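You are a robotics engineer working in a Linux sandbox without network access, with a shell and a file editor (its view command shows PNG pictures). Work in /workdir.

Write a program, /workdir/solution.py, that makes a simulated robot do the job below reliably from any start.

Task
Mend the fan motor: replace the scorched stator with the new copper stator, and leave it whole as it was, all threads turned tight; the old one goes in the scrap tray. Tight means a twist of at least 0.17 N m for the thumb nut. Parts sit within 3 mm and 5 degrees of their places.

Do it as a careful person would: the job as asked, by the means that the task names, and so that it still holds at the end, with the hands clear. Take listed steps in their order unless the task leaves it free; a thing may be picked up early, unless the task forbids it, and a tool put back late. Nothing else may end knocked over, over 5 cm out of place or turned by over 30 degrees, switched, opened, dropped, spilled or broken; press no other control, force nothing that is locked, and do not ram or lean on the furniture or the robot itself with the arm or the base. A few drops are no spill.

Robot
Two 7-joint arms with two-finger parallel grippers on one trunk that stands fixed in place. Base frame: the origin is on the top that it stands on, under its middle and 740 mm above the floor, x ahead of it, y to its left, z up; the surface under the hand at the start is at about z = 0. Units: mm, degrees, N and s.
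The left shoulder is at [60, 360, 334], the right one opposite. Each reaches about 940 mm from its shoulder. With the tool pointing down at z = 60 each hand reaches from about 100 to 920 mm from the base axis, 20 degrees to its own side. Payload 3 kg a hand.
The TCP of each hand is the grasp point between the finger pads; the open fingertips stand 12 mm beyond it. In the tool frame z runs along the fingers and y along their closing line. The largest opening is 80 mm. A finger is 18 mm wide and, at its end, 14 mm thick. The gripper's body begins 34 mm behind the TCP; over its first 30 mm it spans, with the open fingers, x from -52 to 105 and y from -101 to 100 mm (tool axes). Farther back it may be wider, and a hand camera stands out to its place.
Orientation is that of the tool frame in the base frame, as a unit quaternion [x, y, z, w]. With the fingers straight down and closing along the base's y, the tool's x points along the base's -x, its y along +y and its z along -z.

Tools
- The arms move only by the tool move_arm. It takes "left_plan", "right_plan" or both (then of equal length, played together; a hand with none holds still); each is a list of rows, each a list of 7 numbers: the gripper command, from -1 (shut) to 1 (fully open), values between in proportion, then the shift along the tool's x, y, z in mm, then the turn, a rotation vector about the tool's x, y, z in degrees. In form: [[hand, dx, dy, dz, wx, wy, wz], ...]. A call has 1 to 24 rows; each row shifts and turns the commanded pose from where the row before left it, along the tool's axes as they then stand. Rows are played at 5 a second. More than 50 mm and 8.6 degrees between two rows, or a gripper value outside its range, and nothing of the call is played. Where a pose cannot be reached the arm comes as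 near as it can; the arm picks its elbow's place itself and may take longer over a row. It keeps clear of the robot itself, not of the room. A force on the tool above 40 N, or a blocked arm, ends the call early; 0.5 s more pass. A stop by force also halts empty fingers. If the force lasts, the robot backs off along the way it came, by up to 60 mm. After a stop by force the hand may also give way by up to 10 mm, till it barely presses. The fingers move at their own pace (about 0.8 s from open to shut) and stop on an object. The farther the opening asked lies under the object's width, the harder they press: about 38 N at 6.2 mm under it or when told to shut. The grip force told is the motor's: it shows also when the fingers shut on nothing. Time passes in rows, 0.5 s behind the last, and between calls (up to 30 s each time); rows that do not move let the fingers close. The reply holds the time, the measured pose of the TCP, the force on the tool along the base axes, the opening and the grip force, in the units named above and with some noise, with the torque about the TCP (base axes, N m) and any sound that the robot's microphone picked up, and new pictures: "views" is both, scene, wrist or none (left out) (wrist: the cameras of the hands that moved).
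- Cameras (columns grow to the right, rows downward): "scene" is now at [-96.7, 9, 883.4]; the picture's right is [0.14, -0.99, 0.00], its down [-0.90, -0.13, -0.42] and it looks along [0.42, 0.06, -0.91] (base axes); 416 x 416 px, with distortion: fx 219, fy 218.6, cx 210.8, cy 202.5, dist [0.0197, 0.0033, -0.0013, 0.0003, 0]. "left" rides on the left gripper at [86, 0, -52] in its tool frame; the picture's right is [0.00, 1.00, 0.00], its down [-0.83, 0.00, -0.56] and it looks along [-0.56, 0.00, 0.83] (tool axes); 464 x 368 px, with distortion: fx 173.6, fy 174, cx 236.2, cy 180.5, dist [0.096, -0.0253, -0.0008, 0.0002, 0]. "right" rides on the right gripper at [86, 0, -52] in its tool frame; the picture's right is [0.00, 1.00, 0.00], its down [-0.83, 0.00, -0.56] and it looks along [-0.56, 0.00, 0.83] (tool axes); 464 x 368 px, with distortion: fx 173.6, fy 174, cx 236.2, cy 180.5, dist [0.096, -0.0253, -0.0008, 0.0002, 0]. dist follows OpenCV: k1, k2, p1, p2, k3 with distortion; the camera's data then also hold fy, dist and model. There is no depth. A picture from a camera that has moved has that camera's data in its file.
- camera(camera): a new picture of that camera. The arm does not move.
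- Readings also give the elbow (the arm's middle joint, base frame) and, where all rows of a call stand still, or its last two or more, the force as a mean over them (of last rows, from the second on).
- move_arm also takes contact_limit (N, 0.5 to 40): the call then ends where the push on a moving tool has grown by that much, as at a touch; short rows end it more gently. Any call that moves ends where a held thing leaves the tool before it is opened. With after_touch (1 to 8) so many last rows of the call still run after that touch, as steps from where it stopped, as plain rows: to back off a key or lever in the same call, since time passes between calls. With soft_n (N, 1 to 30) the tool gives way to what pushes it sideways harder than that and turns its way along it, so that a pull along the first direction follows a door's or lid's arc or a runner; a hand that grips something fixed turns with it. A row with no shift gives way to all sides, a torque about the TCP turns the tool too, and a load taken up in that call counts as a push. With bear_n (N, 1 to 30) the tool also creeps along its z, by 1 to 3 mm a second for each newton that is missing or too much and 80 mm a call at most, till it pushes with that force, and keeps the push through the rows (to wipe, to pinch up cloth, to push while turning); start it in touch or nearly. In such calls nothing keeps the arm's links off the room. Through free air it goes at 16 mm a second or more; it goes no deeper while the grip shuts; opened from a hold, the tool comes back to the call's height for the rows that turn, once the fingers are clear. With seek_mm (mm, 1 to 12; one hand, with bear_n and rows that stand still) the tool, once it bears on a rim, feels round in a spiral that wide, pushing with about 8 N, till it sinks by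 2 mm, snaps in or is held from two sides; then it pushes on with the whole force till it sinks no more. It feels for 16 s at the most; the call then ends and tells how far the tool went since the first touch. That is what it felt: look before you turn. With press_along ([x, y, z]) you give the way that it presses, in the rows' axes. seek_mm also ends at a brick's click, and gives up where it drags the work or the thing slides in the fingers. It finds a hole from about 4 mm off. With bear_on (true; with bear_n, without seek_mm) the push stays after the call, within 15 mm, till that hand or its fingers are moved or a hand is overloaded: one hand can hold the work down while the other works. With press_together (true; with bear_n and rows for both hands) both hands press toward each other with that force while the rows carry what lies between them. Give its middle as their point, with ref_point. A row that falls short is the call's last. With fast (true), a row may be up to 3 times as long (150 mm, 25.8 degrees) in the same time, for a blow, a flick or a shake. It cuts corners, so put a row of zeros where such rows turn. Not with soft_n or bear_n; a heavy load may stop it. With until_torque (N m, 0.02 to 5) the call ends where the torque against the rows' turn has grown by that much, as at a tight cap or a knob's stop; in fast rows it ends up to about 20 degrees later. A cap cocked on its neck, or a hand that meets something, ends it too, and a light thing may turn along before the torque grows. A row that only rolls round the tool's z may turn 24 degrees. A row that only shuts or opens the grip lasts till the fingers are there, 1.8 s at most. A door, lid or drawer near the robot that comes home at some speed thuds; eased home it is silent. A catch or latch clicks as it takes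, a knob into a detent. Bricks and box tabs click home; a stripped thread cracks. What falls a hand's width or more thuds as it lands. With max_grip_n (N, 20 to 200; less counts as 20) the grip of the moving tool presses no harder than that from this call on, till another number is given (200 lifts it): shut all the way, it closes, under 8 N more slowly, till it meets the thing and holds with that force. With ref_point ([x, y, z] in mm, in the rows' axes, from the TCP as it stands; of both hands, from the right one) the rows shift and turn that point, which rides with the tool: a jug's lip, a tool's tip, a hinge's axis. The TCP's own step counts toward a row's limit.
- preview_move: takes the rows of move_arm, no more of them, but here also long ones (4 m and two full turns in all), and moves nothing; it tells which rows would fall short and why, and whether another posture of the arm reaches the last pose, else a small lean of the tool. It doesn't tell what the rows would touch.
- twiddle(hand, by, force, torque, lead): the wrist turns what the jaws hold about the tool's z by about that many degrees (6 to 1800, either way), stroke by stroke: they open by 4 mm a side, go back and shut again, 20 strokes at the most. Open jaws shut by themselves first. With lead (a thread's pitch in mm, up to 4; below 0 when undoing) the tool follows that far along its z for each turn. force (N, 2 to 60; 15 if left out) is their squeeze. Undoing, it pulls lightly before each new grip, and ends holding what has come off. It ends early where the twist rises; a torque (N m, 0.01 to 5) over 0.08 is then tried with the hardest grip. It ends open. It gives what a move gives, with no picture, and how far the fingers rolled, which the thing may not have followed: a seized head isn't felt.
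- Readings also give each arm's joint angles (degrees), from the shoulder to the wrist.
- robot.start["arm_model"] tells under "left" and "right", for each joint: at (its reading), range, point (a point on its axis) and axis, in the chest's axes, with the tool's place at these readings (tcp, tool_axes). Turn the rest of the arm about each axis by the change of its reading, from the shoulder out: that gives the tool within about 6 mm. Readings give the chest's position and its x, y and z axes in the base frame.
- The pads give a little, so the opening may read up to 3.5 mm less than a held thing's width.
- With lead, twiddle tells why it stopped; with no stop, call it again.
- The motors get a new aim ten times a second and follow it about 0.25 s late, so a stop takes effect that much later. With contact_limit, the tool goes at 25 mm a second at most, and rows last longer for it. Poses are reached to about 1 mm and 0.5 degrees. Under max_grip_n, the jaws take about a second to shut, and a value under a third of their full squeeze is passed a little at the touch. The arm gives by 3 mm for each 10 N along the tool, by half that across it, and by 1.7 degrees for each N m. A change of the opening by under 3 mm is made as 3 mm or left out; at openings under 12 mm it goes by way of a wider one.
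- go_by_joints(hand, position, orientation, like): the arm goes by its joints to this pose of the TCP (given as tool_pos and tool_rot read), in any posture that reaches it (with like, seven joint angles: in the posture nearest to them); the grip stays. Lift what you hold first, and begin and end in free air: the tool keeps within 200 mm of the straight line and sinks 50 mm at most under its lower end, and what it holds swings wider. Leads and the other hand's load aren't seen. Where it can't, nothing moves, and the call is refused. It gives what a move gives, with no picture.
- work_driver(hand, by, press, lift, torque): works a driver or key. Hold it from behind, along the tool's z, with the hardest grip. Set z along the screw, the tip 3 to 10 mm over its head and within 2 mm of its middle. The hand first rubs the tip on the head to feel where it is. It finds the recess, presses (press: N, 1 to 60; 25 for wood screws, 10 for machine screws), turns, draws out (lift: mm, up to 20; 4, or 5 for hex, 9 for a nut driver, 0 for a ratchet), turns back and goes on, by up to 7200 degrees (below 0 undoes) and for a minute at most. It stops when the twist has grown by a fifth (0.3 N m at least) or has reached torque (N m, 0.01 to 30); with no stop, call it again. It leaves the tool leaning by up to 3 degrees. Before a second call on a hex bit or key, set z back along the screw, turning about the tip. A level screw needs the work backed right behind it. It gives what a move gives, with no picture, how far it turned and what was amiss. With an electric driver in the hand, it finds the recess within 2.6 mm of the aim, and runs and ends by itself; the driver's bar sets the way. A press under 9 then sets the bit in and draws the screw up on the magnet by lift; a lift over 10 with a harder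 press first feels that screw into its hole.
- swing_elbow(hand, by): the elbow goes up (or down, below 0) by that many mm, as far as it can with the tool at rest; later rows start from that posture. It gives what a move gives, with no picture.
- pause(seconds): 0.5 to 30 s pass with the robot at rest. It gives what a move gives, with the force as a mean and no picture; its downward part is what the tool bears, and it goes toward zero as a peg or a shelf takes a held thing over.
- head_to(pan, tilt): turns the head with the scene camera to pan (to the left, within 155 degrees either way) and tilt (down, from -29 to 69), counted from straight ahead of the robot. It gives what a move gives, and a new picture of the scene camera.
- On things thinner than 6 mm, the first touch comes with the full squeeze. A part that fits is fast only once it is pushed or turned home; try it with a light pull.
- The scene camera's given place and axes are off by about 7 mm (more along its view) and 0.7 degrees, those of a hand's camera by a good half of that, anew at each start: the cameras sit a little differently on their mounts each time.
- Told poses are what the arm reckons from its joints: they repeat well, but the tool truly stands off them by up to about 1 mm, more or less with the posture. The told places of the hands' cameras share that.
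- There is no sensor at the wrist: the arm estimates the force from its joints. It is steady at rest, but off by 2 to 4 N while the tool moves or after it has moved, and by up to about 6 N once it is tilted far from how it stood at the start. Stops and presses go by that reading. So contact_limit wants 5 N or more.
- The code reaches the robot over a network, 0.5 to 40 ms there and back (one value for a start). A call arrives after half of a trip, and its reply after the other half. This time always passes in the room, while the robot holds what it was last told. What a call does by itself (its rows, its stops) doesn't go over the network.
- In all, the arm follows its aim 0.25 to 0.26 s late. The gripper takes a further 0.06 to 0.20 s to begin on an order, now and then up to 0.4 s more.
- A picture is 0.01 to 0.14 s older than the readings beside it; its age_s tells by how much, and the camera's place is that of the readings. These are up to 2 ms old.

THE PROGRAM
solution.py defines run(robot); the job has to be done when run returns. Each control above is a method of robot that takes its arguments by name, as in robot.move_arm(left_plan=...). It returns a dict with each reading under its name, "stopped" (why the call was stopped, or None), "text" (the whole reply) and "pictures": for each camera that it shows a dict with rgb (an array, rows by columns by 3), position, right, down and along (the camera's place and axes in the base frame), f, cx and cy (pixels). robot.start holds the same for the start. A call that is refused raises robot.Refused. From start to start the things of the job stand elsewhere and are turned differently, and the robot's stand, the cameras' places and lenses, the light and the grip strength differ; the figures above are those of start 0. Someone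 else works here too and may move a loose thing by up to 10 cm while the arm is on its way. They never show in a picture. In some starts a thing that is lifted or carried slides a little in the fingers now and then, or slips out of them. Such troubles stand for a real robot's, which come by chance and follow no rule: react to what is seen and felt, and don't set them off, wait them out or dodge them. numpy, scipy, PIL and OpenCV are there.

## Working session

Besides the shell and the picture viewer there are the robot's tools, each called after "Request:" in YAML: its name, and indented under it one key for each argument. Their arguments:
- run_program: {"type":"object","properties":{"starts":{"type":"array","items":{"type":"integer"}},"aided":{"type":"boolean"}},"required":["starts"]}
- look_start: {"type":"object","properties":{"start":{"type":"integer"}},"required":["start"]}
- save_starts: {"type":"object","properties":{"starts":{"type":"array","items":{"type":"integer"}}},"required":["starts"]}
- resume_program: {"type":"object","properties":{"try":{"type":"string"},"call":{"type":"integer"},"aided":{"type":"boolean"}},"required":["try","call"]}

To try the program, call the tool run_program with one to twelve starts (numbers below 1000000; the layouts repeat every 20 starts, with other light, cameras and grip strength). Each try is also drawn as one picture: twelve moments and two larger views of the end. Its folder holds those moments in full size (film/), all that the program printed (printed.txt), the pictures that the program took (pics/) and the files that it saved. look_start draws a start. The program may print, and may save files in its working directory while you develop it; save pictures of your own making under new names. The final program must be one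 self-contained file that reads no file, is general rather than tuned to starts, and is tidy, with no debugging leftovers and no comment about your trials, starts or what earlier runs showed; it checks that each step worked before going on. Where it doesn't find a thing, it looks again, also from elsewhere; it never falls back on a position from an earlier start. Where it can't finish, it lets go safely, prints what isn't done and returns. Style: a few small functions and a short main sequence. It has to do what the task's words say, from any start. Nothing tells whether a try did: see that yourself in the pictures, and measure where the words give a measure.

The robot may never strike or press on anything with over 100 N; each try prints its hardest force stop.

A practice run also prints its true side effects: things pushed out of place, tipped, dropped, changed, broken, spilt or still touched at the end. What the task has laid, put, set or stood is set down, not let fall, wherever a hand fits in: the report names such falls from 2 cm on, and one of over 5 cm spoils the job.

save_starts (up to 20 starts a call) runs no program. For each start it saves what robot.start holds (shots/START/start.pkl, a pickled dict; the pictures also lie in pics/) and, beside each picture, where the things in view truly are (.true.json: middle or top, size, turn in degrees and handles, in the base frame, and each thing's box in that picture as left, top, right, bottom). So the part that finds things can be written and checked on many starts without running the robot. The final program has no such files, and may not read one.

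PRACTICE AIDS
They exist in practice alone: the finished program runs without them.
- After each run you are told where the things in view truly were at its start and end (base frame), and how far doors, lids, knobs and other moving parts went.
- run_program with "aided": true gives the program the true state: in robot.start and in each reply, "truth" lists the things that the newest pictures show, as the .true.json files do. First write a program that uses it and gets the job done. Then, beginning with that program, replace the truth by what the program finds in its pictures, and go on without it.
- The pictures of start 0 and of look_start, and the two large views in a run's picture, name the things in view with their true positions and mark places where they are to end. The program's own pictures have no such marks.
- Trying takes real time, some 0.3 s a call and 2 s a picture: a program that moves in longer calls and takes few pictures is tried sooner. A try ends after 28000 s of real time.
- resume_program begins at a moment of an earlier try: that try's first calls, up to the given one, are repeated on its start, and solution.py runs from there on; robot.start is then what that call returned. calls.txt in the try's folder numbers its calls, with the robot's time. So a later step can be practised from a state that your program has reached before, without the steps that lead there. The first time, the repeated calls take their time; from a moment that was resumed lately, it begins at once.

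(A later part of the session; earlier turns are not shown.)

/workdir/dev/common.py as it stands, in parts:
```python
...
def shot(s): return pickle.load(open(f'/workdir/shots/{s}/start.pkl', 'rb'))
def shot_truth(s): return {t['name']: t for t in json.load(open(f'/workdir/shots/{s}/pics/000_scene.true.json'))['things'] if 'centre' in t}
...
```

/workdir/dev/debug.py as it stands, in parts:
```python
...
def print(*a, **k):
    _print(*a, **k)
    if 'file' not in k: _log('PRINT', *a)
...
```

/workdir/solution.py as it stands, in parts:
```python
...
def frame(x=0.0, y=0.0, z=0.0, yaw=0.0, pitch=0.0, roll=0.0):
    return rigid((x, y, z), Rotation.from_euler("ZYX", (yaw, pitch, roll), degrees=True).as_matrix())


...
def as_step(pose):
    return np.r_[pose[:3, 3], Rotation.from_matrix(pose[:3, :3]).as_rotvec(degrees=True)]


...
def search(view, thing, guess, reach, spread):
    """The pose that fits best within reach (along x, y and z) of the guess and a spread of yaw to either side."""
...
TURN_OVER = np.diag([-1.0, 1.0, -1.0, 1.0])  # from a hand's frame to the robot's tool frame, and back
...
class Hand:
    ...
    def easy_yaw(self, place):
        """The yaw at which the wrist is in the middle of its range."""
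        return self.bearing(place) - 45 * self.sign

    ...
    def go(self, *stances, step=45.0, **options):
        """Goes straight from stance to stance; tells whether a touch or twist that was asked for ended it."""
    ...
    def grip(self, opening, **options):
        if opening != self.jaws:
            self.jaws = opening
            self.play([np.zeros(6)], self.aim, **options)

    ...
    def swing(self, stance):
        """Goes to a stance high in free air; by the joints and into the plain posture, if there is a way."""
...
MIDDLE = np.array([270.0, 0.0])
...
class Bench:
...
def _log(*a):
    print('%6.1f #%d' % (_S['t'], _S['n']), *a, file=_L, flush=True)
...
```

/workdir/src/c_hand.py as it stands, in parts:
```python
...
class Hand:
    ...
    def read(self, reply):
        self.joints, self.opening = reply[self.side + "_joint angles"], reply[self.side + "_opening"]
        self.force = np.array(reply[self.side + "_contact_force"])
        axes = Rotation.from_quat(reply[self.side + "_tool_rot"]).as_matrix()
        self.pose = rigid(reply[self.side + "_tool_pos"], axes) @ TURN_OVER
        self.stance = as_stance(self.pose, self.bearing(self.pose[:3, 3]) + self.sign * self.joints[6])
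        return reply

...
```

```bash
cd /workdir && cat src/e_job.py dev/debug.py build.sh dev/lg.sh dev/sub.py dev/common.py
```

```text
# ------------------------------------------------------------------ taking and putting

HELD = (2, 0.5, 5, 0.5, 4, 0.5)  # how far a held part may slide in the fingers
TRIES = 6


def turns(period):
    return [frame(yaw=yaw) for yaw in range(0, 360, period or 15)]


def hover(bench, hand, stance, opening, least):
    """The stance above the given one at which the hand and its load are clear of all that stands below."""
    heights = cv2.dilate(bench.heights(), kernel(12))
    return raised(stance, max(least, 11 - headroom(heights, hand.skin(opening), [stance])))


def approach(bench, hand, part, grips, opening):
    """Brings the open fingers round a part in one of the grips, following it if it has been moved."""
    for _ in range(TRIES):
        index, stance = choose(bench, hand, [part.pose @ grip for grip in grips], opening, part.root)
        hand.grip(opening)
        travel(bench, hand, hover(bench, hand, stance, opening, 55))
        if not look_at(bench, hand, part.root):
            continue
        stance = as_stance(part.pose @ grips[index], stance[3])
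        hand.go(raised(stance, 35))
        blocked = hand.feel(stance, step=4.0)
        if look_at(bench, hand, part.root) and not blocked:
            hand.go(as_stance(part.pose @ grips[index], stance[3]))
            return
        hand.feel(raised(hand.aim, 30), step=5.0)
    raise Setback(f"I cannot get at the {part.name}")


def seen_in_hand(view, hand, part):
    """A held part's pose in the hand's frame as a picture shows it, and how well that fits."""
    pose, fit = refine(view, part, search(view, part, part.pose, (0, 0, 14), 0), HELD, hand.pose)
    return inv(hand.pose) @ pose, fit


def take_hold(hand, part):
    """Notes that the shut fingers hold a part, and how it looks there."""
    if abs(hand.opening - part.kind.width) > 3.5:
        hand.grip(80.0)
        raise Setback(f"the fingers did not close on the {part.name}")
    x, _, z = (inv(hand.pose) @ part.pose)[:3, 3]
    part.rest_on(hand, frame(x, 0, z))
    hand.seen = seen_in_hand(hand.view(), hand, part)[0]


def check_hold(hand, part):
    """Takes account of it if a part has slid in the fingers."""
    seen, fit = seen_in_hand(hand.view(), hand, part)
    slide = seen @ inv(hand.seen)
    if fit > SEEN and np.abs(as_step(slide)).max() > 1.5:
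        part.local, hand.seen = slide @ part.local, seen


def take(bench, hand, part):
    if not hand.calibrated:
        calibrate(bench, hand, part.root)
    period = 180 if part.host is bench.motor and part.kind.period else part.kind.period
    approach(bench, hand, part, [turn @ part.kind.grip for turn in turns(period)], min(part.kind.width + 22.0, 80.0))
    hand.grip(0, max_grip_n=200)
    take_hold(hand, part)
    lift_out(bench, hand)


def lift_out(bench, hand):
    hand.go(hover(bench, hand, hand.aim, hand.opening, 10), step=8.0)


def line_up(bench, hand, part, host, seats):
    """Holds a part right above one of its seats on a host; returns that seat and the hand's stance there."""
    def stance_at(seat):
        return (host.pose if host else np.eye(4)) @ seat @ inv(part.local)

    for _ in range(TRIES):
        index, stance = choose(bench, hand, [stance_at(seat) for seat in seats], hand.opening + 12, host)
        lookout = as_stance(frame(*stance) @ frame(35 * bool(host)), stance[3])
        if clearances(bench, hand, [raised(lookout, 40)], hand.opening, host)[0] < 8:
            lookout = stance
        lookout[2] = max(hover(bench, hand, place, hand.opening, 15)[2] for place in (lookout, stance))
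        travel(bench, hand, lookout)
        if not host or look_at(bench, hand, host):
            check_hold(hand, part)
            stance = as_stance(stance_at(seats[index]), stance[3])
            hand.go(hover(bench, hand, stance, hand.opening, 15))
            return seats[index], stance
    raise Setback(f"I cannot bring the {part.name} to its place")


def lower(hand, stance, seek):
    """Lowers a held part till it stands, feeling for its hole if it stops short; tells whether it is down."""
    hand.feel(raised(stance, -5))
    if seek and hand.stance[2] > stance[2] + 1.8:
        hand.play([np.zeros(6)] * 4, hand.aim, bear_n=10, seek_mm=4)
        hand.feel(np.r_[hand.aim[:2], stance[2] - 5, hand.aim[3:]])
    return hand.stance[2] < stance[2] + (1.8 if seek else 8)


def put(bench, hand, part, host, seats):
    for _ in range(3):
        seat, stance = line_up(bench, hand, part, host, seats)
        if lower(hand, stance, host in (bench.motor, bench.block)):
            break
        lift_out(bench, hand)
    else:
        raise Setback(f"the {part.name} does not go into its place")
    part.rest_on(host, seat)
    hand.grip(min(part.kind.width + 12.0, 80.0))
    hand.go(hover(bench, hand, hand.aim, hand.opening, 45), step=15.0)
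    look_at(bench, hand, part.root)


def set_aside(bench, hand, part, hands):
    place = free_spot(bench, part, hands)
    put(bench, hand, part, None, [place @ turn for turn in turns(0)])


def fetch(bench, hand, part):
    """Gets a part into a hand, by way of the other hand and the table if it lies out of reach."""
    other = bench.hands[hand is bench.hand]
    if part.host is hand:
        return
    if part.host is other or hand.ease(part.pose[:3, 3]) < min(0, other.ease(part.pose[:3, 3])):
        park(hand)
        if part.host is not other:
            take(bench, other, part)
        set_aside(bench, other, part, bench.hands)
    park(other)
    take(bench, hand, part)


def persist(step, *arguments):
    """Tries a step again after a setback."""
    for tries_left in reversed(range(TRIES)):
        try:
            return step(*arguments)
        except Setback as setback:
            if not tries_left:
                raise
            print(f"Trying again: {setback}.")


def stow(bench, part):
    fetch(bench, bench.hand, part)
    set_aside(bench, bench.hand, part, [bench.hand])


def fit(bench, part, host, height, period):
    fetch(bench, bench.hand, part)
    put(bench, bench.hand, part, host, [frame(z=height) @ turn for turn in turns(period)])


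def scrap(bench, part):
    hand = bench.hands[int(bench.hand.ease(bench.tray.pose[:3, 3]) < 0)]
    fetch(bench, hand, part)
    put(bench, hand, part, bench.tray, [frame(z=4) @ turn for turn in turns(0)])


# ------------------------------------------------------------------ the thumb nuts

PITCH = 1.0
THREAD_TURNS = 6.6  # from the first catch of the thread to the seat
NUT_CLEAR = 34.0
TIGHT = 0.4  # N m; well above both the twist asked for and the noise of the reading


def stroke_range(bench, hand, place):
    """The lowest and highest yaw of the longest free roll of a hand at a place."""
    yaws = hand.easy_yaw(place) + np.arange(-ROLL + 5, ROLL - 4, 5)
    free = clearances(bench, hand, [np.r_[place, yaw, 0, 0] for yaw in yaws], NUT_CLEAR, bench.motor) >= 8
    runs = np.flatnonzero(np.diff(np.r_[0, free, 0])).reshape(-1, 2) - (0, 1)
    if not len(runs) or np.ptp(runs, axis=1).max() < 6:
        raise Setback("there is no room to turn the nut")
    low, high = yaws[runs[np.ptp(runs, axis=1).argmax()]]
    spare = max(0, high - low - 235) / 2
    return low + spare, high - spare


def screwed(stance, yaw):
    """The stance to which a nut's thread leads a hand that turns it to a yaw."""
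    return stance + (0, 0, PITCH * (yaw - stance[3]) / 360, yaw - stance[3], 0, 0)


def grip_anew(hand, stance):
    hand.grip(NUT_CLEAR)
    hand.go(stance)
    hand.grip(0, max_grip_n=200)


def on_thread(hand):
    """Pulls lightly at the gripped nut and tells whether it is held."""
    return hand.go(raised(hand.aim, 5), step=1.5, contact_limit=TOUCH)


def unscrew(bench, nut):
    hand = bench.hand
    if not hand.calibrated:
        calibrate(bench, hand, bench.motor)
    low, high = stroke_range(bench, hand, (nut.pose @ NUT.grip)[:3, 3])
    approach(bench, hand, nut, [frame(yaw=low - as_stance(nut.pose)[3]) @ NUT.grip], NUT_CLEAR + 6)
    begin = hand.aim
    for _ in range(int(2 * THREAD_TURNS * 360 / (high - low))):
        grip_anew(hand, begin)
        hand.go(screwed(begin, high))
        rise = PITCH * (high - low) / 360
        begin, nut.local = raised(begin, rise), frame(z=rise) @ nut.local
        if nut.local[2, 3] > 94.2 + THREAD_TURNS * PITCH and not on_thread(hand):
            nut.rest_on(None, hand.pose @ inv(NUT.grip))
            take_hold(hand, nut)
            return lift_out(bench, hand)
    hand.grip(NUT_CLEAR)
    raise Setback("the thumb nut does not come off")


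def screw_on(bench, nut, stud):
    hand = bench.hand
    fetch(bench, hand, nut)
    tip = frame(stud, 0, 94.2 + THREAD_TURNS * PITCH)
    low, high = stroke_range(bench, hand, (bench.motor.pose @ tip @ NUT.grip)[:3, 3])
    seat = tip @ frame(yaw=high - as_stance(bench.motor.pose)[3])
    stance = line_up(bench, hand, nut, bench.motor, [seat])[1]
    if not lower(hand, stance, False):
        lift_out(bench, hand)
        raise Setback("the thumb nut does not sit on its stud")
    hand.go(screwed(hand.aim, low), bear_n=4)
    turned = high - low
    nut.rest_on(bench.motor, tip)
    begin = as_stance(nut.pose @ NUT.grip)
    begin[3] = high
    stops = 0
    for _ in range(int(2 * THREAD_TURNS * 360 / (high - low))):
        grip_anew(hand, raised(begin, -PITCH * min(turned / 360, THREAD_TURNS)))
        stopped = hand.go(screwed(hand.aim, low), until_torque=TIGHT)
        turned += high - hand.stance[3]
        stops = stops + 1 if stopped else 0
        if stops == 2:
            break
    hand.grip(NUT_CLEAR)
    nut.local = frame(stud, 0, 94.2)
    hand.go(raised(hand.aim, 45), step=15.0)
    if stops < 2:
        raise Setback("the thumb nut does not get tight")


# ------------------------------------------------------------------ the job

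def run(robot):
    bench = Bench(robot)
    motor, nuts = bench.motor, bench.nuts
    steps = [("find the things", survey),
             *((text, step, nut) for nut in nuts for text, step in (("undo a thumb nut", unscrew), ("put it down", stow))),
             ("take the bracket off", stow, bench.bracket),
             ("stand the rotor in its block", fit, bench.rotor, bench.block, 2.0, 0),
             ("scrap the scorched stator", scrap, bench.old),
             ("fit the new stator", fit, bench.new, motor, 27.0, 180),
             ("fit the rotor", fit, bench.rotor, motor, 18.0, 0),
             ("fit the bracket", fit, bench.bracket, motor, 58.8, 180),
             *(("tighten a thumb nut", screw_on, nut, stud) for nut, stud in zip(nuts, STUDS))]
    for done, (text, step, *arguments) in enumerate(steps):
        try:
            persist(step, bench, *arguments)
        except Setback as setback:
            print(f"Giving up: {setback}. Not done: {'; '.join(step[0] for step in steps[done:])}.")
            break
    for hand in bench.hands:
        park(hand)


# ======== development logging ========
import time as _time, traceback as _tb, functools as _ft
np.set_printoptions(suppress=True, precision=2, linewidth=200)
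_L = open('log.txt', 'w'); _S = dict(t=0, truth={}, n=0, bench=None, cpu=_time.process_time())
def _log(*a):
    print('%6.1f #%d' % (_S['t'], _S['n']), *a, file=_L, flush=True)
_NAMES = {'motor': 'motor base', 'new stator': 'copper stator', 'bracket': 'bearing bracket'}
_HALF = {'motor': 52, 'new stator': 20, 'scorched stator': 20, 'rotor': 53, 'bracket': 24.3, 'thumb nut': 7, 'rotor block': 10, 'scrap tray': 11, 'leaflet': 0}
def _err(thing, pose=None):
    pose = thing.pose if pose is None else pose
    c = apply(pose, np.array([0, 0, _HALF[thing.name]]))
    ts = [t for t in _S['truth'] if t['name'] == _NAMES.get(thing.name, thing.name) and 'centre' in t]
    if not ts: return '-'
    t = min(ts, key=lambda t: norm(c - t['centre']))
    return 'err %s yaw %.1f tilt %s' % (np.round(c - t['centre'], 1), wrap(as_stance(pose)[3] - t['yaw'], thing.kind.period) if thing.kind.period else 0, t['tilt'])
class _Spy:
    def __init__(s, robot): s._r = robot; s.start = robot.start; s.Refused = robot.Refused
    def __getattr__(s, name):
        def call(**kw):
            _S['n'] += 1
            rep = getattr(s._r, name)(**kw); _S['t'] = rep.get('time_s', _S['t'])
            if rep.get('pictures') and 'truth' in rep: _S['truth'] = rep['truth']
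            extra = [l[:150] for l in rep['text'].split('\n') if not l.startswith(('left_', 'right_', 'chest', 'head pan', 'time_s', 'left joints', 'right joints', 'stops so far', 'picture', 'scene', 'left:', 'right:'))]
            side = 'left' if 'left_plan' in kw or kw.get('hand') == 'left' else 'right'
            if name not in ('camera', 'head_to', 'preview_move'):
                opts = {k: v for k, v in kw.items() if not k.endswith('_plan') and k not in ('position', 'orientation', 'like')}
                st = as_stance(rigid(rep[side + '_tool_pos'], Rotation.from_quat(rep[side + '_tool_rot']).as_matrix()) @ TURN_OVER)
                _log('   .', side[0], name[:4], len(kw.get(side + '_plan', [])), opts or '', st.round(1).tolist(), 'o', rep[side + '_opening'], 'F', rep[side + '_contact_force'], 'Tz', rep[side + '_wrist_torque'][2], 'q', [int(q) for q in rep[side + '_joint angles']], extra or '')
            return rep
        return call
def _wrap(name, after=None, before=None):
    f = globals()[name]
    @_ft.wraps(f)
    def g(*a, **k):
        if before: before(*a, **k)
        r = f(*a, **k)
        if after: after(r, *a, **k)
        return r
    globals()[name] = g
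_fits = []
_wrap('refine', lambda r, *a, **k: _fits.append(r[1]))
_wrap('spot', lambda r, view, thing, *a: _log('spot', thing.name, r, np.round(_fits, 2), as_stance(thing.pose)[:4].round(1), _err(thing)), lambda *a: _fits.clear())
_wrap('pick_out', lambda r, bench, view, thing, near: _log('pick_out', thing.name, r, np.round(_fits, 2), as_stance(thing.pose).round(1), _err(thing)), lambda *a: _fits.clear())
_wrap('seen_in_hand', lambda r, view, hand, part: _log('inhand', part.name, 'fit %.2f' % r[1], 'seen', as_stance(r[0]).round(1), 'kept', as_stance(part.local).round(1), _err(part)))
_wrap('calibrate', lambda r, bench, hand, thing: _log('mount', hand.side, as_step(hand.mount).round(2), _err(thing)))
_wrap('survey', lambda r, bench: _log('survey', bench.hand.side, [(t.name, as_stance(t.pose)[[0, 1, 3]].round().tolist()) for t in bench.standing()]))
_wrap('stroke_range', lambda r, *a: _log('range', np.round(r)))
_wrap('lower', lambda r, hand, stance, seek: _log('lower', r, (hand.stance - stance).round(1)))
_wrap('persist', before=lambda step, *a: _log('STEP', step.__name__, [getattr(x, 'name', x) for x in a[1:]], 'cpu %.0f' % (_time.process_time() - _S['cpu'])))
_print = print
def print(*a, **k):
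    _print(*a, **k)
    if 'file' not in k: _log('PRINT', *a)
_run = run
def run(robot):
    try: _run(_Spy(robot))
    except Exception:
        _log(_tb.format_exc()); raise
    _log('END cpu %.0f' % (_time.process_time() - _S['cpu']))
#!/bin/sh
# build.sh [debug]
cd /workdir; cat src/a_*.py src/b_*.py src/c_*.py src/d_*.py src/e_*.py > solution.py
[ "$1" = debug ] && cat dev/debug.py >> solution.py
python3 -m py_compile solution.py && (python3 -m pyflakes solution.py 2>/dev/null; wc -l solution.py)
#!/bin/sh
# lg.sh run_start from to [all]
awk -v a=$2 -v b=$3 '{n=$0; sub(/^ *[0-9.]+ #/,"",n); n=n+0; if (n>=a && n<=b) print}' /workdir/runs/$1/log.txt | { [ -n "$4" ] && cat || grep -v '   \. '; } | sed -e "s/the force on the tool changed by as much as was asked; the commanded.*/TOUCH/" -e "s/; the commanded pose.*//" -e "s/{'contact_limit': 7.0}/cl/" -e "s/{'views': 'wrist'}/pic/" -e "s/{'max_grip_n': 200}/grip/" -e 's/   \. / /' -e 's/  */ /g' -e 's/, / /g' -e 's/ (right hand)//' -e 's/ (left hand)//'| cut -c1-${W:-190}
def sub(p, old, new):
    p='/workdir/'+{'a':'src/a_shapes.py','b':'src/b_vision.py','c':'src/c_hand.py','d':'src/d_bench.py','e':'src/e_job.py','f':'src/f_main.py','g':'dev/debug.py'}.get(p,p)
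    s=open(p).read(); assert s.count(old)==1, (p, old, s.count(old)); open(p,'w').write(s.replace(old,new))
import json, sys, pickle, glob, time
for f in ('a_shapes', 'b_vision'): exec(compile(open(f'/workdir/src/{f}.py').read(), f, 'exec'))
def load(run, name):
    base = f'/workdir/runs/{run}/pics/{name}'
    d = json.load(open(base + '.json')); d['rgb'] = cv2.imread(base + '.png')[..., ::-1].copy()
    return d
def shot(s): return pickle.load(open(f'/workdir/shots/{s}/start.pkl', 'rb'))
def shot_truth(s): return {t['name']: t for t in json.load(open(f'/workdir/shots/{s}/pics/000_scene.true.json'))['things'] if 'centre' in t}
def overlay(view, uvs, scale=4, margin=12, box=None, gain=1.4, text=''):
    uv = np.vstack(uvs)
    x0, y0, x1, y1 = box or (*np.maximum(uv.min(0) - margin, 0).astype(int), *(uv.max(0) + margin).astype(int))
    im = np.clip(view.rgb[y0:y1, x0:x1, ::-1] * gain * (0.6 + 0.4 * view.free[y0:y1, x0:x1, None]), 0, 255).astype(np.uint8)
    im = cv2.resize(im, None, fx=scale, fy=scale, interpolation=cv2.INTER_CUBIC)
    for k, u in enumerate(uvs):
        for p in u: cv2.circle(im, tuple(np.round((p - (x0, y0) + 0.5) * scale - 0.5).astype(int)), 1, [(0, 255, 0), (0, 0, 255), (255, 0, 255)][k % 3], -1)
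    cv2.putText(im, text, (3, 12), 0, 0.45, (0, 255, 255), 1)
    return im
def tile(ims, cols, out='/workdir/pics/m.png'):
    h = max(i.shape[0] for i in ims); w = max(i.shape[1] for i in ims)
    ims = [np.pad(i, ((0, h - i.shape[0]), (0, w - i.shape[1]), (0, 0))) for i in ims]
    while len(ims) % cols: ims.append(np.zeros_like(ims[0]))
    cv2.imwrite(out, np.vstack([np.hstack(ims[i:i + cols]) for i in range(0, len(ims), cols)]))
def whole_motor(pose):
    m = Thing('motor', BASE, None, pose)
    Thing('old', STATOR, m, frame(z=27)); Thing('rotor', ROTOR, m, frame(z=18)); Thing('br', BRACKET, m, frame(z=58.3))
    for x in STUDS: Thing('nut', NUT, m, frame(x, 0, 94.2))
    return m
import re
def pic_of_call(run, n):
    """name of the picture taken in debug call #n"""
    lines=[l for l in open(f'/workdir/runs/{run}/log.txt') if "'views': 'wrist'" in l]
    k=[int(re.search(r'#(\d+)',l).group(1)) for l in lines].index(n)
    names=sorted((f.split('/')[-1][:-4] for f in glob.glob(f'/workdir/runs/{run}/pics/*.png') if 'scene' not in f and '/000_' not in f), key=lambda s:int(s.split('_')[0]))
    return names[k]
def mount_of(run, side='right'):
    l=[l for l in open(f'/workdir/runs/{run}/log.txt') if 'mount '+side in l][-1]
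    return nudge(np.array(l.split('[')[1].split(']')[0].split(),float))
```

```bash
cd /workdir && ls runs | tail -20; W=420 dev/lg.sh 023_start19 0 60 all | cut -c1-420 | head -40; cat runs/023_start19/printed.txt | head -20
```

```text
015_start2
015_start3
015_start4
015_start5
016_start1
017_start0
018_start0
019_start0
020_start0
021_start0
021_start2
021_start3
021_start5
022_start5
023_start1
023_start19
023_start2
023_start3
023_start5
023_start6
 0.0 #0 STEP survey [] cpu 0
 0.9 #1 r move 2 [581.8 75.5 380.2 0.1 0.0 0.0] o 80.1 F [0.1 -0.6 1.3] Tz -0.13 q [35 22 5 80 -2 77 40] 
 5.2 #2 r move 15 [360.3 -519.7 540.6 16.9 0.3 -0.2] o 80.1 F [-0.8 0.1 1.2] Tz -0.04 q [15 -43 -26 121 -18 98 -23] 
 6.3 #3 l move 3 [365.5 426.7 379.7 0.1 -0.1 0.1] o 80.1 F [-0.2 1.6 -0.6] Tz 0.1 q [2 -46 -12 151 -9 74 -3] 
 7.9 #4 l move 5 [360.4 520.2 539.6 -16.9 0.0 0.0] o 80.1 F [0.0 0.3 -1.1] Tz 0.08 q [6 -41 -21 122 -14 96 -28] 
 13.0 #6 survey right [('leaflet' [480.0 159.0 2.0]) ('scrap tray' [239.0 -118.0 0.0]) ('motor' [47.0 166.0 -19.0]) ('rotor block' [308.0 319.0 1.0]) ('new stator' [148.0 3.0 -50.0])]
 13.0 #6 STEP unscrew ['thumb nut'] cpu 2
 15.7 #7 r go_b 0 {'hand': 'right'} [270.1 -0.8 400.2 104.7 0.0 -0.2] o 80.1 F [0.9 -0.5 1.6] Tz -0.21 q [57 -25 1 134 0 70 -45] 
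 17.2 #8 r move 1 [269.8 0.0 400.2 104.7 0.0 -0.2] o 80.1 F [0.3 -0.4 2.4] Tz -0.17 q [57 -25 1 134 0 70 -45] 
 20.5 #9 r move 14 [94.4 154.6 194.2 76.5 0.0 0.2] o 80.1 F [-0.5 -2.4 2.9] Tz 0.08 q [60 6 25 133 -4 40 12] 
 22.2 #10 r move 6 [95.0 154.1 400.5 76.5 -0.1 0.3] o 80.1 F [0.0 0.8 0.4] Tz -0.27 q [58 -9 25 117 4 70 6] 
 23.5 #11 r go_b 0 {'hand': 'right'} [95.1 154.2 400.1 76.5 0.0 0.2] o 80.1 F [-0.5 0.8 1.4] Tz -0.1 q [83 -8 2 117 0 70 9] 
 25.2 #12 r move 6 [96.2 153.8 194.1 76.5 -0.1 -0.1] o 80.1 F [0.6 -0.5 2.4] Tz -0.02 q [81 6 5 133 -1 40 10] 
 26.0 #13 r move 1 pic [96.2 153.9 193.9 76.5 -0.2 -0.1] o 80.1 F [0.6 -0.5 2.2] Tz -0.03 q [81 6 5 133 -1 40 10] 
 26.0 #13 spot motor True [0.63 0.63] [ 48.9 169.9 -5.5 -18.5] err [ 1.7 2.7 -5.5] yaw 0.5 tilt 0
 27.6 #14 r move 1 [96.2 153.9 194.0 76.5 -0.2 -0.1] o 80.1 F [0.5 -0.6 2.1] Tz 0.0 q [81 6 5 133 -1 40 10] 
 32.8 #15 r move 17 [61.9 118.0 193.8 -163.7 -0.0 0.1] o 80.1 F [1.4 1.3 0.8] Tz -0.07 q [2 12 86 140 -19 40 -92] 
 33.5 #16 r move 1 [61.3 117.8 210.1 -163.7 0.0 0.0] o 80.1 F [-0.1 -0.8 0.5] Tz -0.17 q [-5 13 95 139 -19 43 -92] 
 34.2 #18 r move 1 [61.3 117.8 210.0 -163.7 -0.0 0.1] o 80.1 F [0.0 -0.9 0.7] Tz -0.18 q [-5 13 94 139 -19 43 -92] 
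 34.9 #19 r move 1 [61.2 117.7 194.0 -163.7 -0.1 0.1] o 80.1 F [0.3 0.0 2.7] Tz -0.03 q [2 12 86 140 -18 40 -92] 
 35.7 #20 r move 1 pic [61.3 117.8 194.3 -163.7 -0.0 0.1] o 80.1 F [0.0 -0.5 3.1] Tz -0.05 q [2 12 86 140 -18 40 -92] 
 35.7 #20 spot motor True [0.68 0.68] [ 41.7 166.7 -6.1 -18.5] err [-5.1 -0.5 -6.1] yaw 0.5 tilt 0
 35.7 #20 PRINT Trying again: the right hand's camera does not show the motor well.
 37.3 #21 r move 1 [61.2 117.8 194.3 -163.7 -0.0 0.1] o 80.1 F [0.0 -0.5 3.1] Tz -0.05 q [2 12 86 140 -18 40 -92] 
 41.2 #22 r move 17 [90.4 155.6 193.5 77.2 0.2 0.1] o 80.1 F [-0.9 -0.5 1.4] Tz -0.05 q [32 10 54 132 -13 41 18] 
 41.9 #23 r move 1 [90.7 155.2 209.4 77.3 0.2 0.1] o 80.1 F [0.2 -0.5 -0.2] Tz -0.13 q [30 8 55 132 -9 43 16] 
 44.2 #24 r go_b 0 {'hand': 'right'} [90.3 155.4 209.8 77.2 0.1 -0.2] o 80.1 F [0.4 0.7 0.5] Tz -0.14 q [81 4 4 132 0 43 10] 
 44.9 #25 r move 1 [90.1 156.0 194.5 77.2 -0.1 0.2] o 80.1 F [-0.5 -0.5 2.1] Tz -0.04 q [81 6 4 133 0 40 9] 
 45.6 #26 r move 1 pic [90.2 155.9 194.5 77.2 -0.1 0.2] o 80.1 F [-0.5 -0.5 2.0] Tz -0.05 q [81 6 4 133 0 40 9] 
 45.6 #26 spot motor True [0.62 0.63] [ 48.5 170.2 -5.7 -18.3] err [ 1.5 3. -5.7] yaw 0.7 tilt 0
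 47.2 #27 r move 1 [90.2 155.9 194.5 77.2 -0.1 0.2] o 80.1 F [-0.4 -0.6 1.9] Tz -0.05 q [81 6 4 133 0 40 9] 
 51.4 #28 r move 17 [67.1 130.5 193.8 159.9 -0.2 -0.3] o 80.1 F [0.6 0.4 1.1] Tz -0.05 q [20 6 67 138 -9 39 -64] ['right hand out of reach approached as far as the arm can: row 12 (row 12: the arm would meet the other arm; short by 3.0 mm and 7.0 degrees)']
 51.4 #28 PRINT Trying again: the right hand fell short of [ 56. 119. 194. 197. 0. 0.].
 52.1 #29 r move 1 [67.0 130.5 193.8 159.7 -0.3 -0.2] o 80.1 F [0.6 0.3 1.1] Tz -0.05 q [20 6 67 138 -9 39 -64] 
 55.2 #30 r move 13 [97.0 158.8 193.9 76.1 0.4 0.2] o 80.1 F [-0.1 -1.2 0.7] Tz -0.13 q [35 10 50 132 -12 42 18] 
 56.0 #31 r move 1 [97.1 158.2 210.2 76.2 0.3 0.2] o 80.1 F [-0.7 0.4 -0.2] Tz -0.16 q [34 8 52 131 -9 43 16] 
 58.1 #32 r go_b 0 {'hand': 'right'} [97.5 158.3 210.1 76.2 0.0 0.3] o 80.1 F [0.7 0.0 0.8] Tz -0.02 q [85 4 0 132 0 43 9] 
 58.9 #33 r move 1 [97.1 158.3 193.9 76.2 0.0 -0.4] o 80.1 F [0.5 -0.3 2.8] Tz 0.24 q [85 6 0 132 0 40 10] 
 59.6 #34 r move 1 pic [97.1 158.3 194.3 76.2 -0.1 -0.4] o 80.1 F [0.4 -0.2 2.9] Tz 0.23 q [85 6 0 132 0 40 10] 
 59.6 #34 spot motor True [0.65] [ 48.7 170. -5.6 -18.4] err [ 1.7 2.8 -5.6] yaw 0.6 tilt 0
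Trying again: the right hand's camera does not show the motor well.
Trying again: the right hand fell short of [ 56. 119. 194. 197.   0.   0.].
Trying again: the right hand fell short of [ 62. 122. 194. 196.   0.   0.].
Trying again: the right hand fell short of [ 63. 122. 194. 196.   0.   0.].
Trying again: the right hand fell short of [ 63. 122. 194. 196.   0.   0.].
Giving up: the right hand fell short of [ 62. 122. 194. 196.   0.   0.]. Not done: undo a thumb nut; put it down; undo a thumb nut; put it down; take the bracket off; stand the rotor in its block; scrap the scorched stator; fit the new stator; fit the rotor; fit the bracket; tighten a thumb nut; tighten a thumb nut.
Traceback (most recent call last):
  File "solution.py", line 1085, in run
    try: _run(_Spy(robot))
         ~~~~^^^^^^^^^^^^^
  File "solution.py", line 1027, in run
    park(hand)
    ~~~~^^^^^^
  File "solution.py", line 629, in park
    hand.go(np.r_[hand.aim[:2], max(hand.aim[2], 380.0), hand.aim[3:]])
    ~~~~~~~^^^^^^^^^^^^^^^^^^^^^^^^^^^^^^^^^^^^^^^^^^^^^^^^^^^^^^^^^^^^
```

View /workdir/start0/pics/000_scene.png

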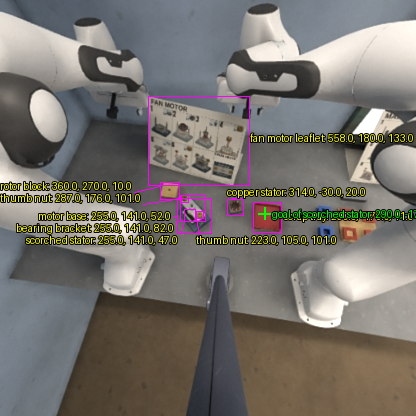

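```bash
cd /workdir && cat > dev/t20.py <<'E'
exec(open('/workdir/dev/common.py').read())
for s in range(20):
    t=shot_truth(s); st=shot(s)
    def f(n): 
        return '%5d %5d %4d'%(*t[n]['centre'][:2], t[n]['yaw']) if n in t else '       -        '
    print('%2d'%s, ' | '.join(f(n) for n in ('motor base','rotor block','copper stator','scrap tray','fan motor leaflet')), np.round(st['left_tool_pos']).astype(int), np.round(st['right_tool_pos']).astype(int))
E
python3 dev/t20.py; cat dev/kin.py | head -60
```

```text
 0   255   141 -132 |   360   270  -90 |   314   -30   19 |   290  -170  -90 |   558   180 -100 [542 427 282] [544 -20 333]
 1   325   -93  -94 |   310   270  -90 |   164    -1  153 |        -         |   562     2  -88 [555  71 317] [ 442 -365  300]
 2   329    26  -60 |   310   170  -90 |   203  -127  124 |        -         |   526   -65  -87 [535 168 302] [ 583 -373  288]
 3   328    31 -117 |   310   220  -90 |   190   109 -106 |        -         |   534    99  -91 [545 206 298] [ 578 -264  367]
 4   350    82 -113 |   360   270  -90 |   195    81  -16 |   187  -114  146 |   556   171  -87 [485 280 265] [ 532 -174  267]
 5   150    51  -80 |   360   270  -90 |   298   -19   18 |   290  -170  -90 |   579    51  -91 [624 285 301] [ 592 -166  319]
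 6   321   120  -59 |   360   270  -90 |   328   -43  142 |        -         |   579   121  -90 [533 311 338] [564 -73 367]
 7   188   139 -115 |   360   170  -90 |   295   -67 -169 |        -         |   570   -41  -99 [471 479 298] [611  40 303]
 8   180    77  -97 |   360   270  -90 |   393   -25  146 |   261   -87  -23 |   623    -6  -93 [417 362 370] [ 516 -144  357]
 9   326   -10  -86 |   310   220  -90 |   160   -42  -56 |   240  -220  -90 |   558    38  -93 [556 147 267] [ 493 -346  353]
10   166    67 -113 |   360   270  -90 |   324    26  -29 |   290  -170  -90 |   542   160 -100 [576 380 362] [ 618 -170  265]
11   310   105 -103 |   310   320  -90 |   184   -38   23 |        -         |   529   166  -93 [465 513 372] [531  -4 294]
12   357    27  -81 |   360   270  -90 |   137   230 -144 |   290  -170  -90 |   614   145  -92 [577 262 288] [ 525 -283  316]
13   247   115 -148 |   360   270  -90 |   142  -125 -147 |   296  -106  174 |   570    83  -78 [543 426 272] [555 -76 348]
14   154   110  -64 |   360   170  -90 |   295  -182   55 |        -         |   554    96  -89 [417 424 347] [539   3 269]
15   200    91 -140 |        -         |   416    62  101 |        -         |   582    53  -95 [492 438 354] [592 -29 345]
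16   372    55  -39 |   360   270  -90 |   136   179  169 |        -         |   602   175  -85 [471 223 368] [ 488 -178  315]
17   317    25 -149 |   360   270  -90 |   161  -116  -32 |        -         |   588   162  -97 [554 245 369] [ 617 -309  285]
18   229   136  -65 |   360   370  -90 |   417    77  -39 |        -         |   603   250  -95 [416 408 372] [585  -8 358]
19    47   167  -19 |   310   320  -90 |   144     1 -136 |        -         |   502   158  -88 [366 426 263] [582  76 323]
import numpy as np, pickle
from scipy.spatial.transform import Rotation as R
from numpy.linalg import norm, pinv
M=pickle.load(open('/workdir/shots/5/start.pkl','rb'))['arm_model']['right']
def fk(q):
    T=np.eye(4); axes=[];pts=[]
    for a,p,at,qi in zip(M['axis'],M['point'],M['at'],q):
        a=np.array(a);p=np.array(p); axes.append(T[:3,:3]@a); pts.append(T[:3,:3]@p+T[:3,3])
        S=np.eye(4); S[:3,:3]=R.from_rotvec(a*np.radians(qi-at)).as_matrix(); S[:3,3]=p-S[:3,:3]@p; T=T@S
    tcp=T[:3,:3]@M['tcp']+T[:3,3]
    J=np.array([np.r_[np.cross(a,tcp-p)/1000,a] for a,p in zip(axes,pts)]).T
    return tcp+(0,0,334),T[:3,:3]@np.array(M['tool_axes']).T,J,np.array(pts)+(0,0,334)
def amp(q):
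    J=fk(q)[2]; P=pinv(J.T); return norm(P[:3],2), norm(P[3:],2), np.linalg.svd(J)[1][-1]
def plain(r,z):
    out,up=r-88,z-127; upper,fore,span=326.6,392.8,np.clip(np.hypot(out,up),213,715)
    lean=np.degrees(np.arctan2(out,up)-np.arccos((upper**2+span**2-fore**2)/(2*upper*span)))
    bend=np.degrees(np.arccos((span**2-upper**2-fore**2)/(2*upper*fore)))
    return np.array([0,lean-14.6,0,bend+26.7,0,167.9-lean-bend,0])
def swivel(q,steps,sign=1):
    q=np.array(q,float); prev=None
    for _ in range(steps):
        n=np.linalg.svd(fk(q)[2])[2][-1]
        if prev is None: n*=sign*np.sign(n[2] if abs(n[2])>1e-3 else n[4])
        elif n@prev<0: n=-n
        q+=n; prev=n
    return q
if __name__=='__main__':
    np.set_printoptions(suppress=True,precision=2,linewidth=200)
    for q in ([-7,0,81,160,0,19,71],[3,-6,75,160,16,21,60],[-1,-9,81,160,26,22,53],[14,-14,66,159,27,29,53],[33,15,43,143,-23,26,89],[-25,82,72,147,-100,74,-118],[28,20,39,128,-22,37,34]): print(q,np.array(amp(q)))
    for z in (14,54,108,170):
        print('z',z,[(r,round(amp(plain(r,z))[0],1),plain(r,z)[[1,3,5]].round().astype(int).tolist()) for r in (280,300,330,360,390,430,500,700)])
    for r,z in ((330,27),(376,108),(376,54),(420,54)):
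        print(r,z,[(s,round(amp(swivel(plain(r,z),s))[0],1),swivel(plain(r,z),s).round().astype(int).tolist()) for s in (0,30,60,90,120)])
```

```bash
cd /workdir && ls runs/023_start6 && cat > dev/x24.py <<'E'

def _run(robot):
    bench = Bench(robot)
    for hand in bench.hands:
        hand.go(np.r_[hand.aim[:2], 400.0, hand.aim[3:]])
        rest = np.array([360.0, 520.0 * hand.sign, 540.0, 0, 0, 0]); rest[3] = hand.easy_yaw(rest)
        hand.swing(rest)
    robot.head_to(pan=-45, tilt=62)
    hand = bench.hands[0]
    hand.swing(np.r_[MIDDLE, 400.0, hand.easy_yaw(MIDDLE), 0, 0])
    hand.swing(np.r_[200, 130, 250.0, 100, 0, 0])
    first = True
    for x, y in ((0, 170), (50, 130), (50, 170), (50, 200), (120, 170), (120, 210), (180, 230), (200, 300), (240, 360)):
        out = []
        for yaw in (0, 30, 60, 90, 120, 150, 180, 210, 240, 270):
            path = [hand.aim, np.r_[200, 130, 80, yaw, 0, 0]] + [np.r_[x, y, z, yaw, 0, 0] for z in range(80, 420, 20)]
            poses = [frame(*s) @ TURN_OVER for s in path]
            rows = [[1.0, *map(float, as_step(inv(a) @ b))] for a, b in zip(poses, poses[1:])]
            try:
                t = robot.preview_move(right_plan=rows)['text']
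            except Exception as e:
                t = 'REF ' + str(e)
            if first: _log(t[:700]); first = False
            import re
            m = re.search(r'row (\d+)[^\n]*?(other arm|limit|reach|itself|own|head|trunk)', t)
            out.append('%d:%s' % (yaw, (str(40 + 20 * int(m.group(1))) + m.group(2)[:2]) if m else 'ok'))
            if (x, y, yaw) == (50, 170, 180): _log(t[:900])
        _log(x, y, *out)
E
./build.sh debug && cat dev/x24.py >> solution.py
```

```text
calls.txt
film
film.png
log.txt
pics
printed.txt
solution.py
1088 solution.py
```

Request:
run_program:
  starts: [19]
  aided: true

```text
start 19: the program ran to its end; ended at 14 s after 97 calls; force stops 0; side effects: none; picture: runs/024_start19/film.png
truly, at the start (base frame, mm): motor base middle [47.0, 167.0, 52.0], turned -19.0 degrees; copper stator middle [144.0, 1.0, 20.0], turned -136.0 degrees; bearing bracket middle [47.0, 167.0, 82.0], turned -19.0 degrees; thumb nut middle [2.0, 183.0, 101.0], turned -19.0 degrees; thumb nut middle [92.0, 152.0, 101.0], turned -19.0 degrees; scorched stator middle [47.0, 167.0, 47.0], turned -19.0 degrees; scrap top [240.0, -120.0, 4.0], turned -90.0 degrees; fan motor leaflet middle [502.0, 158.0, 133.0], turned -88.0 degrees; rotor block middle [310.0, 320.0, 10.0], turned -90.0 degrees
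truly, at the end (base frame, mm): motor base middle [47.0, 167.0, 52.0], turned -19.0 degrees; copper stator middle [144.0, 1.0, 20.0], turned -136.0 degrees; rotor middle [47.0, 167.0, 71.0], turned -19.0 degrees; bearing bracket middle [47.0, 167.0, 82.0], turned -19.0 degrees; thumb nut middle [2.0, 183.0, 101.0], turned -19.0 degrees; thumb nut middle [92.0, 152.0, 101.0], turned -19.0 degrees; scorched stator middle [47.0, 167.0, 47.0], turned -19.0 degrees; scrap top [240.0, -120.0, 4.0], turned -90.0 degrees; rotor block middle [310.0, 320.0, 10.0], turned -90.0 degrees; fan motor leaflet middle [502.0, 158.0, 133.0], turned -88.0 degrees; scrap tray middle [240.0, -120.0, 11.0], turned -90.0 degrees
```

```bash
cd /workdir && grep -v '   \. ' runs/024_start19/log.txt | cut -c1-900
```

```text
  13.1 #8 right hand would fall short: row 2, 3, 4, 5, 6, 7, 8, 9, 10, 11, 12, 13, 14, 15, 16, 17, 18 (row 2: the arm would meet the robot's body; short by 76.0 mm and 0.0 degrees; no clear posture reaches the last pose from here; it does with the tool turned by [21.0, 21.0, 0.0] degrees about the base axes)
  13.1 #17 0 170 0:80re 30:80re 60:80re 90:80re 120:80re 150:80re 180:80re 210:240ot 240:80re 270:80re
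  13.1 #27 50 130 0:80re 30:80re 60:80re 90:ok 120:ok 150:200ot 180:220ot 210:ok 240:240ot 270:240ot
  13.1 #34 right hand would fall short: row 2, 3, 4, 5, 6, 7, 8, 9, 10, 11, 12, 13, 14, 15, 16, 17, 18 (row 2: the arm would meet the robot's body; short by 47.0 mm and 0.0 degrees; no clear posture reaches the last pose from here; it does with the tool turned by [15.0, 0.0, 0.0] degrees about the base axes)
  13.1 #37 50 170 0:80re 30:240ot 60:240ot 90:240ot 120:180ot 150:80re 180:80re 210:180ot 240:80re 270:80re
  13.1 #47 50 200 0:80re 30:80re 60:80ot 90:80ot 120:80ot 150:80ot 180:80re 210:80re 240:80ot 270:80re
  13.1 #57 120 170 0:80re 30:80re 60:220ot 90:240ot 120:240ot 150:180ot 180:80re 210:80re 240:180ot 270:80re
  13.1 #67 120 210 0:80ot 30:80re 60:80ot 90:80ot 120:80ot 150:80ot 180:80ot 210:80re 240:80ot 270:80re
  13.1 #77 180 230 0:80ot 30:80re 60:80re 90:80ot 120:80ot 150:80ot 180:80ot 210:80re 240:80re 270:80ot
  13.1 #87 200 300 0:80re 30:80re 60:80re 90:80ot 120:80ot 150:80ot 180:80ot 210:80re 240:80re 270:80re
  13.1 #97 240 360 0:80re 30:80ot 60:80re 90:80re 120:80ot 150:80ot 180:80ot 210:80re 240:80re 270:80ot
  13.1 #97 END cpu 0
```

```bash
cd /workdir && cat > dev/x25.py <<'E'

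def _run(robot):
    import re
    bench = Bench(robot)
    for hand in bench.hands:
        hand.go(np.r_[hand.aim[:2], 400.0, hand.aim[3:]])
        rest = np.array([360.0, 520.0 * hand.sign, 540.0, 0, 0, 0]); rest[3] = hand.easy_yaw(rest)
        hand.swing(rest)
    hand = bench.hands[0]
    def probe(path):
        poses = [frame(*s) @ TURN_OVER for s in [hand.aim] + path]
        rows = [[-0.15, *map(float, as_step(inv(a) @ b))] for a, b in zip(poses, poses[1:])]
        t = robot.preview_move(right_plan=rows)['text']
        m = re.search(r'\(row (\d+): ([^;]*)', t)
        return (path[int(m.group(1)) - 1][[2, 3]].round().tolist(), m.group(2)[-12:]) if m else 'ok'
    hand.grip(34)
    for pan in (-45, 0, 45, -90):
        hand.swing(np.r_[MIDDLE, 400.0, hand.easy_yaw(MIDDLE), 0, 0])
        robot.head_to(pan=pan, tilt=62)
        hand.swing(np.r_[200, 110, 200.0, 100, 0, 0])
        for x, y in ((92, 152), (47, 167), (2, 183)):
            try:
                hand.go(np.r_[x, y, 150, 100, 0, 0])
            except Setback as s:
                _log(pan, x, y, s); continue
            _log(pan, x, y, np.round(hand.joints).tolist())
            if x < 10:
                hand.swing(hand.aim); _log('  swung', np.round(hand.joints).tolist())
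            b = hand.aim - (0, 0, 40, 0, 0, 0)
            _log('    up', probe([b + (0, 0, 0, 10 * k, 0, 0) for k in range(19)]), 'down', probe([b - (0, 0, 0, 10 * k, 0, 0) for k in range(12)]),
                 'rise', probe([b + (0, 0, 10 * k, 0, 0, 0) for k in range(20)]), 'sink', probe([b - (0, 0, 10 * k, 0, 0, 0) for k in range(8)]))
        hand.go(np.r_[200, 110, 150, 100, 0, 0]); hand.go(np.r_[200, 110, 250, 100, 0, 0])
E
./build.sh debug && cat dev/x25.py >> solution.py
```

```text
1088 solution.py
```

Request:
run_program:
  starts: [19]

```text
start 19: the program ran to its end; ended at 64 s after 93 calls; force stops 0; side effects: none; picture: runs/025_start19/film.png
truly, at the start (base frame, mm): motor base middle [47.0, 167.0, 52.0], turned -19.0 degrees; copper stator middle [144.0, 1.0, 20.0], turned -136.0 degrees; bearing bracket middle [47.0, 167.0, 82.0], turned -19.0 degrees; thumb nut middle [2.0, 183.0, 101.0], turned -19.0 degrees; thumb nut middle [92.0, 152.0, 101.0], turned -19.0 degrees; scorched stator middle [47.0, 167.0, 47.0], turned -19.0 degrees; scrap top [240.0, -120.0, 4.0], turned -90.0 degrees; fan motor leaflet middle [502.0, 158.0, 133.0], turned -88.0 degrees; rotor block middle [310.0, 320.0, 10.0], turned -90.0 degrees
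truly, at the end (base frame, mm): motor base middle [47.0, 167.0, 52.0], turned -19.0 degrees; copper stator middle [144.0, 1.0, 20.0], turned -136.0 degrees; rotor middle [47.0, 167.0, 71.0], turned -19.0 degrees; bearing bracket middle [47.0, 167.0, 82.0], turned -19.0 degrees; thumb nut middle [2.0, 183.0, 101.0], turned -19.0 degrees; thumb nut middle [92.0, 152.0, 101.0], turned -19.0 degrees; scorched stator middle [47.0, 167.0, 47.0], turned -19.0 degrees; scrap top [240.0, -120.0, 4.0], turned -90.0 degrees; scrap tray middle [240.0, -120.0, 11.0], turned -90.0 degrees; rotor block middle [310.0, 320.0, 10.0], turned -90.0 degrees; fan motor leaflet middle [502.0, 158.0, 133.0], turned -88.0 degrees
```

```bash
cd /workdir && grep -v '   \. ' runs/025_start19/log.txt | cut -c1-300
```

```text
  15.7 #9 -45 92 152 [79.0, 11.0, 7.0, 135.0, -2.0, 34.0, -12.0]
  15.7 #13     up ok down ok rise ok sink ok
  17.0 #14 -45 47 167 [78.0, 13.0, 13.0, 132.0, -5.0, 35.0, -5.0]
  17.0 #18     up ([110.0, 160.0], "robot's body") down ([110.0, 10.0], "robot's body") rise ([250.0, 100.0], 'he other arm') sink ok
  19.0 #19 -45 2 183 [45.0, 25.0, 51.0, 127.0, -30.0, 41.0, 17.0]
  19.7 #21   swung [45.0, 25.0, 51.0, 127.0, -30.0, 41.0, 17.0]
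  19.7 #25     up ([110.0, 140.0], "robot's body") down ([110.0, -0.0], "robot's body") rise ([180.0, 100.0], 'he other arm') sink ok
  29.1 #31 0 92 152 [76.0, 11.0, 10.0, 135.0, -4.0, 34.0, -11.0]
  29.1 #35     up ok down ok rise ok sink ok
  30.6 #36 0 47 167 [69.0, 14.0, 22.0, 132.0, -9.0, 35.0, -2.0]
  30.6 #40     up ([110.0, 160.0], "robot's body") down ([110.0, 10.0], "robot's body") rise ([260.0, 100.0], 'he other arm') sink ok
  32.4 #41 0 2 183 [43.0, 26.0, 53.0, 127.0, -32.0, 42.0, 18.0]
  33.2 #43   swung [43.0, 26.0, 53.0, 127.0, -32.0, 41.0, 18.0]
  33.2 #47     up ([110.0, 140.0], "robot's body") down ([110.0, 0.0], "robot's body") rise ([180.0, 100.0], 'he other arm') sink ok
  42.9 #53 45 92 152 [79.0, 11.0, 7.0, 135.0, -2.0, 34.0, -12.0]
  42.9 #57     up ok down ok rise ok sink ok
  44.2 #58 45 47 167 [77.0, 13.0, 14.0, 132.0, -6.0, 35.0, -4.0]
  44.2 #62     up ([110.0, 160.0], "robot's body") down ([110.0, 10.0], "robot's body") rise ([250.0, 100.0], 'he other arm') sink ok
  46.2 #63 45 2 183 [44.0, 25.0, 52.0, 127.0, -31.0, 41.0, 18.0]
  46.9 #65   swung [44.0, 25.0, 52.0, 127.0, -30.0, 41.0, 17.0]
  46.9 #69     up ([110.0, 140.0], "robot's body") down ([110.0, -0.0], "robot's body") rise ([180.0, 100.0], 'he other arm') sink ok
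  57.6 #75 -90 92 152 [79.0, 11.0, 8.0, 135.0, -3.0, 34.0, -12.0]
  57.6 #79     up ok down ok rise ok sink ok
  59.0 #80 -90 47 167 [76.0, 13.0, 15.0, 132.0, -6.0, 36.0, -5.0]
  59.0 #84     up ([110.0, 160.0], "robot's body") down ([110.0, 10.0], "robot's body") rise ([250.0, 100.0], 'he other arm') sink ok
  61.0 #85 -90 2 183 [44.0, 25.0, 52.0, 127.0, -30.0, 42.0, 17.0]
  61.8 #87   swung [44.0, 25.0, 52.0, 127.0, -30.0, 41.0, 17.0]
  61.8 #91     up ([110.0, 140.0], "robot's body") down ([110.0, 0.0], "robot's body") rise ([180.0, 100.0], 'he other arm') sink ok
  64.5 #93 END cpu 0
```

```bash
cd /workdir && cat > dev/x26.py <<'E'

def _run(robot):
    import re
    bench = Bench(robot)
    for hand in bench.hands:
        hand.go(np.r_[hand.aim[:2], 400.0, hand.aim[3:]])
        rest = np.array([360.0, 520.0 * hand.sign, 540.0, 0, 0, 0]); rest[3] = hand.easy_yaw(rest)
        hand.swing(rest)
    hand = bench.hands[0]
    _log(robot.start['arm_model']['right']['range'])
    def probe(path):
        poses = [frame(*s) @ TURN_OVER for s in [hand.aim] + path]
        rows = [[-0.15, *map(float, as_step(inv(a) @ b))] for a, b in zip(poses, poses[1:])]
        r = robot.preview_move(right_plan=rows); t = r['text']
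        m = re.search(r'\(row (\d+): (.*)', t)
        return (path[int(m.group(1)) - 1][[2, 3]].round().tolist(), m.group(2)[19:200]) if m else 'ok'
    hand.grip(62)
    for pan in (-45, 0):
        hand.swing(np.r_[MIDDLE, 400.0, hand.easy_yaw(MIDDLE), 0, 0])
        robot.head_to(pan=pan, tilt=62)
        for yaw in (161, -19):
            hand.swing(np.r_[220, 110, 220.0, yaw, 0, 0])
            for x in (160, 120, 90, 70, 47):
                try:
                    hand.go(np.r_[x, 167, 150, yaw, 0, 0])
                except Setback as s:
                    _log(pan, yaw, x, s); break
                _log(pan, yaw, x, np.round(hand.joints).tolist())
            b = hand.aim
            _log('    rise', probe([b + (0, 0, 10 * k, 0, 0, 0) for k in range(10)]), 'sink', probe([b - (0, 0, 10 * k, 0, 0, 0) for k in range(11)]))
            hand.go(np.r_[220, 110, 150, yaw, 0, 0]); hand.go(np.r_[220, 110, 250, yaw, 0, 0])
E
./build.sh debug && cat dev/x26.py >> solution.py
```

```text
1088 solution.py
```

Request:
run_program:
  starts: [19]
  aided: true

```text
start 19: the program ran to its end; ended at 60 s after 49 calls; force stops 0; side effects: none; picture: runs/026_start19/film.png
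truly, at the start (base frame, mm): motor base middle [47.0, 167.0, 52.0], turned -19.0 degrees; copper stator middle [144.0, 1.0, 20.0], turned -136.0 degrees; bearing bracket middle [47.0, 167.0, 82.0], turned -19.0 degrees; thumb nut middle [2.0, 183.0, 101.0], turned -19.0 degrees; thumb nut middle [92.0, 152.0, 101.0], turned -19.0 degrees; scorched stator middle [47.0, 167.0, 47.0], turned -19.0 degrees; scrap top [240.0, -120.0, 4.0], turned -90.0 degrees; fan motor leaflet middle [502.0, 158.0, 133.0], turned -88.0 degrees; rotor block middle [310.0, 320.0, 10.0], turned -90.0 degrees
truly, at the end (base frame, mm): motor base middle [47.0, 167.0, 52.0], turned -19.0 degrees; copper stator middle [144.0, 1.0, 20.0], turned -136.0 degrees; bearing bracket middle [47.0, 167.0, 82.0], turned -19.0 degrees; thumb nut middle [2.0, 183.0, 101.0], turned -19.0 degrees; thumb nut middle [92.0, 152.0, 101.0], turned -19.0 degrees; scorched stator middle [47.0, 167.0, 47.0], turned -19.0 degrees; scrap top [240.0, -120.0, 4.0], turned -90.0 degrees; fan motor leaflet middle [502.0, 158.0, 133.0], turned -88.0 degrees; rotor block middle [310.0, 320.0, 10.0], turned -90.0 degrees; scrap tray middle [240.0, -120.0, 11.0], turned -90.0 degrees
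```

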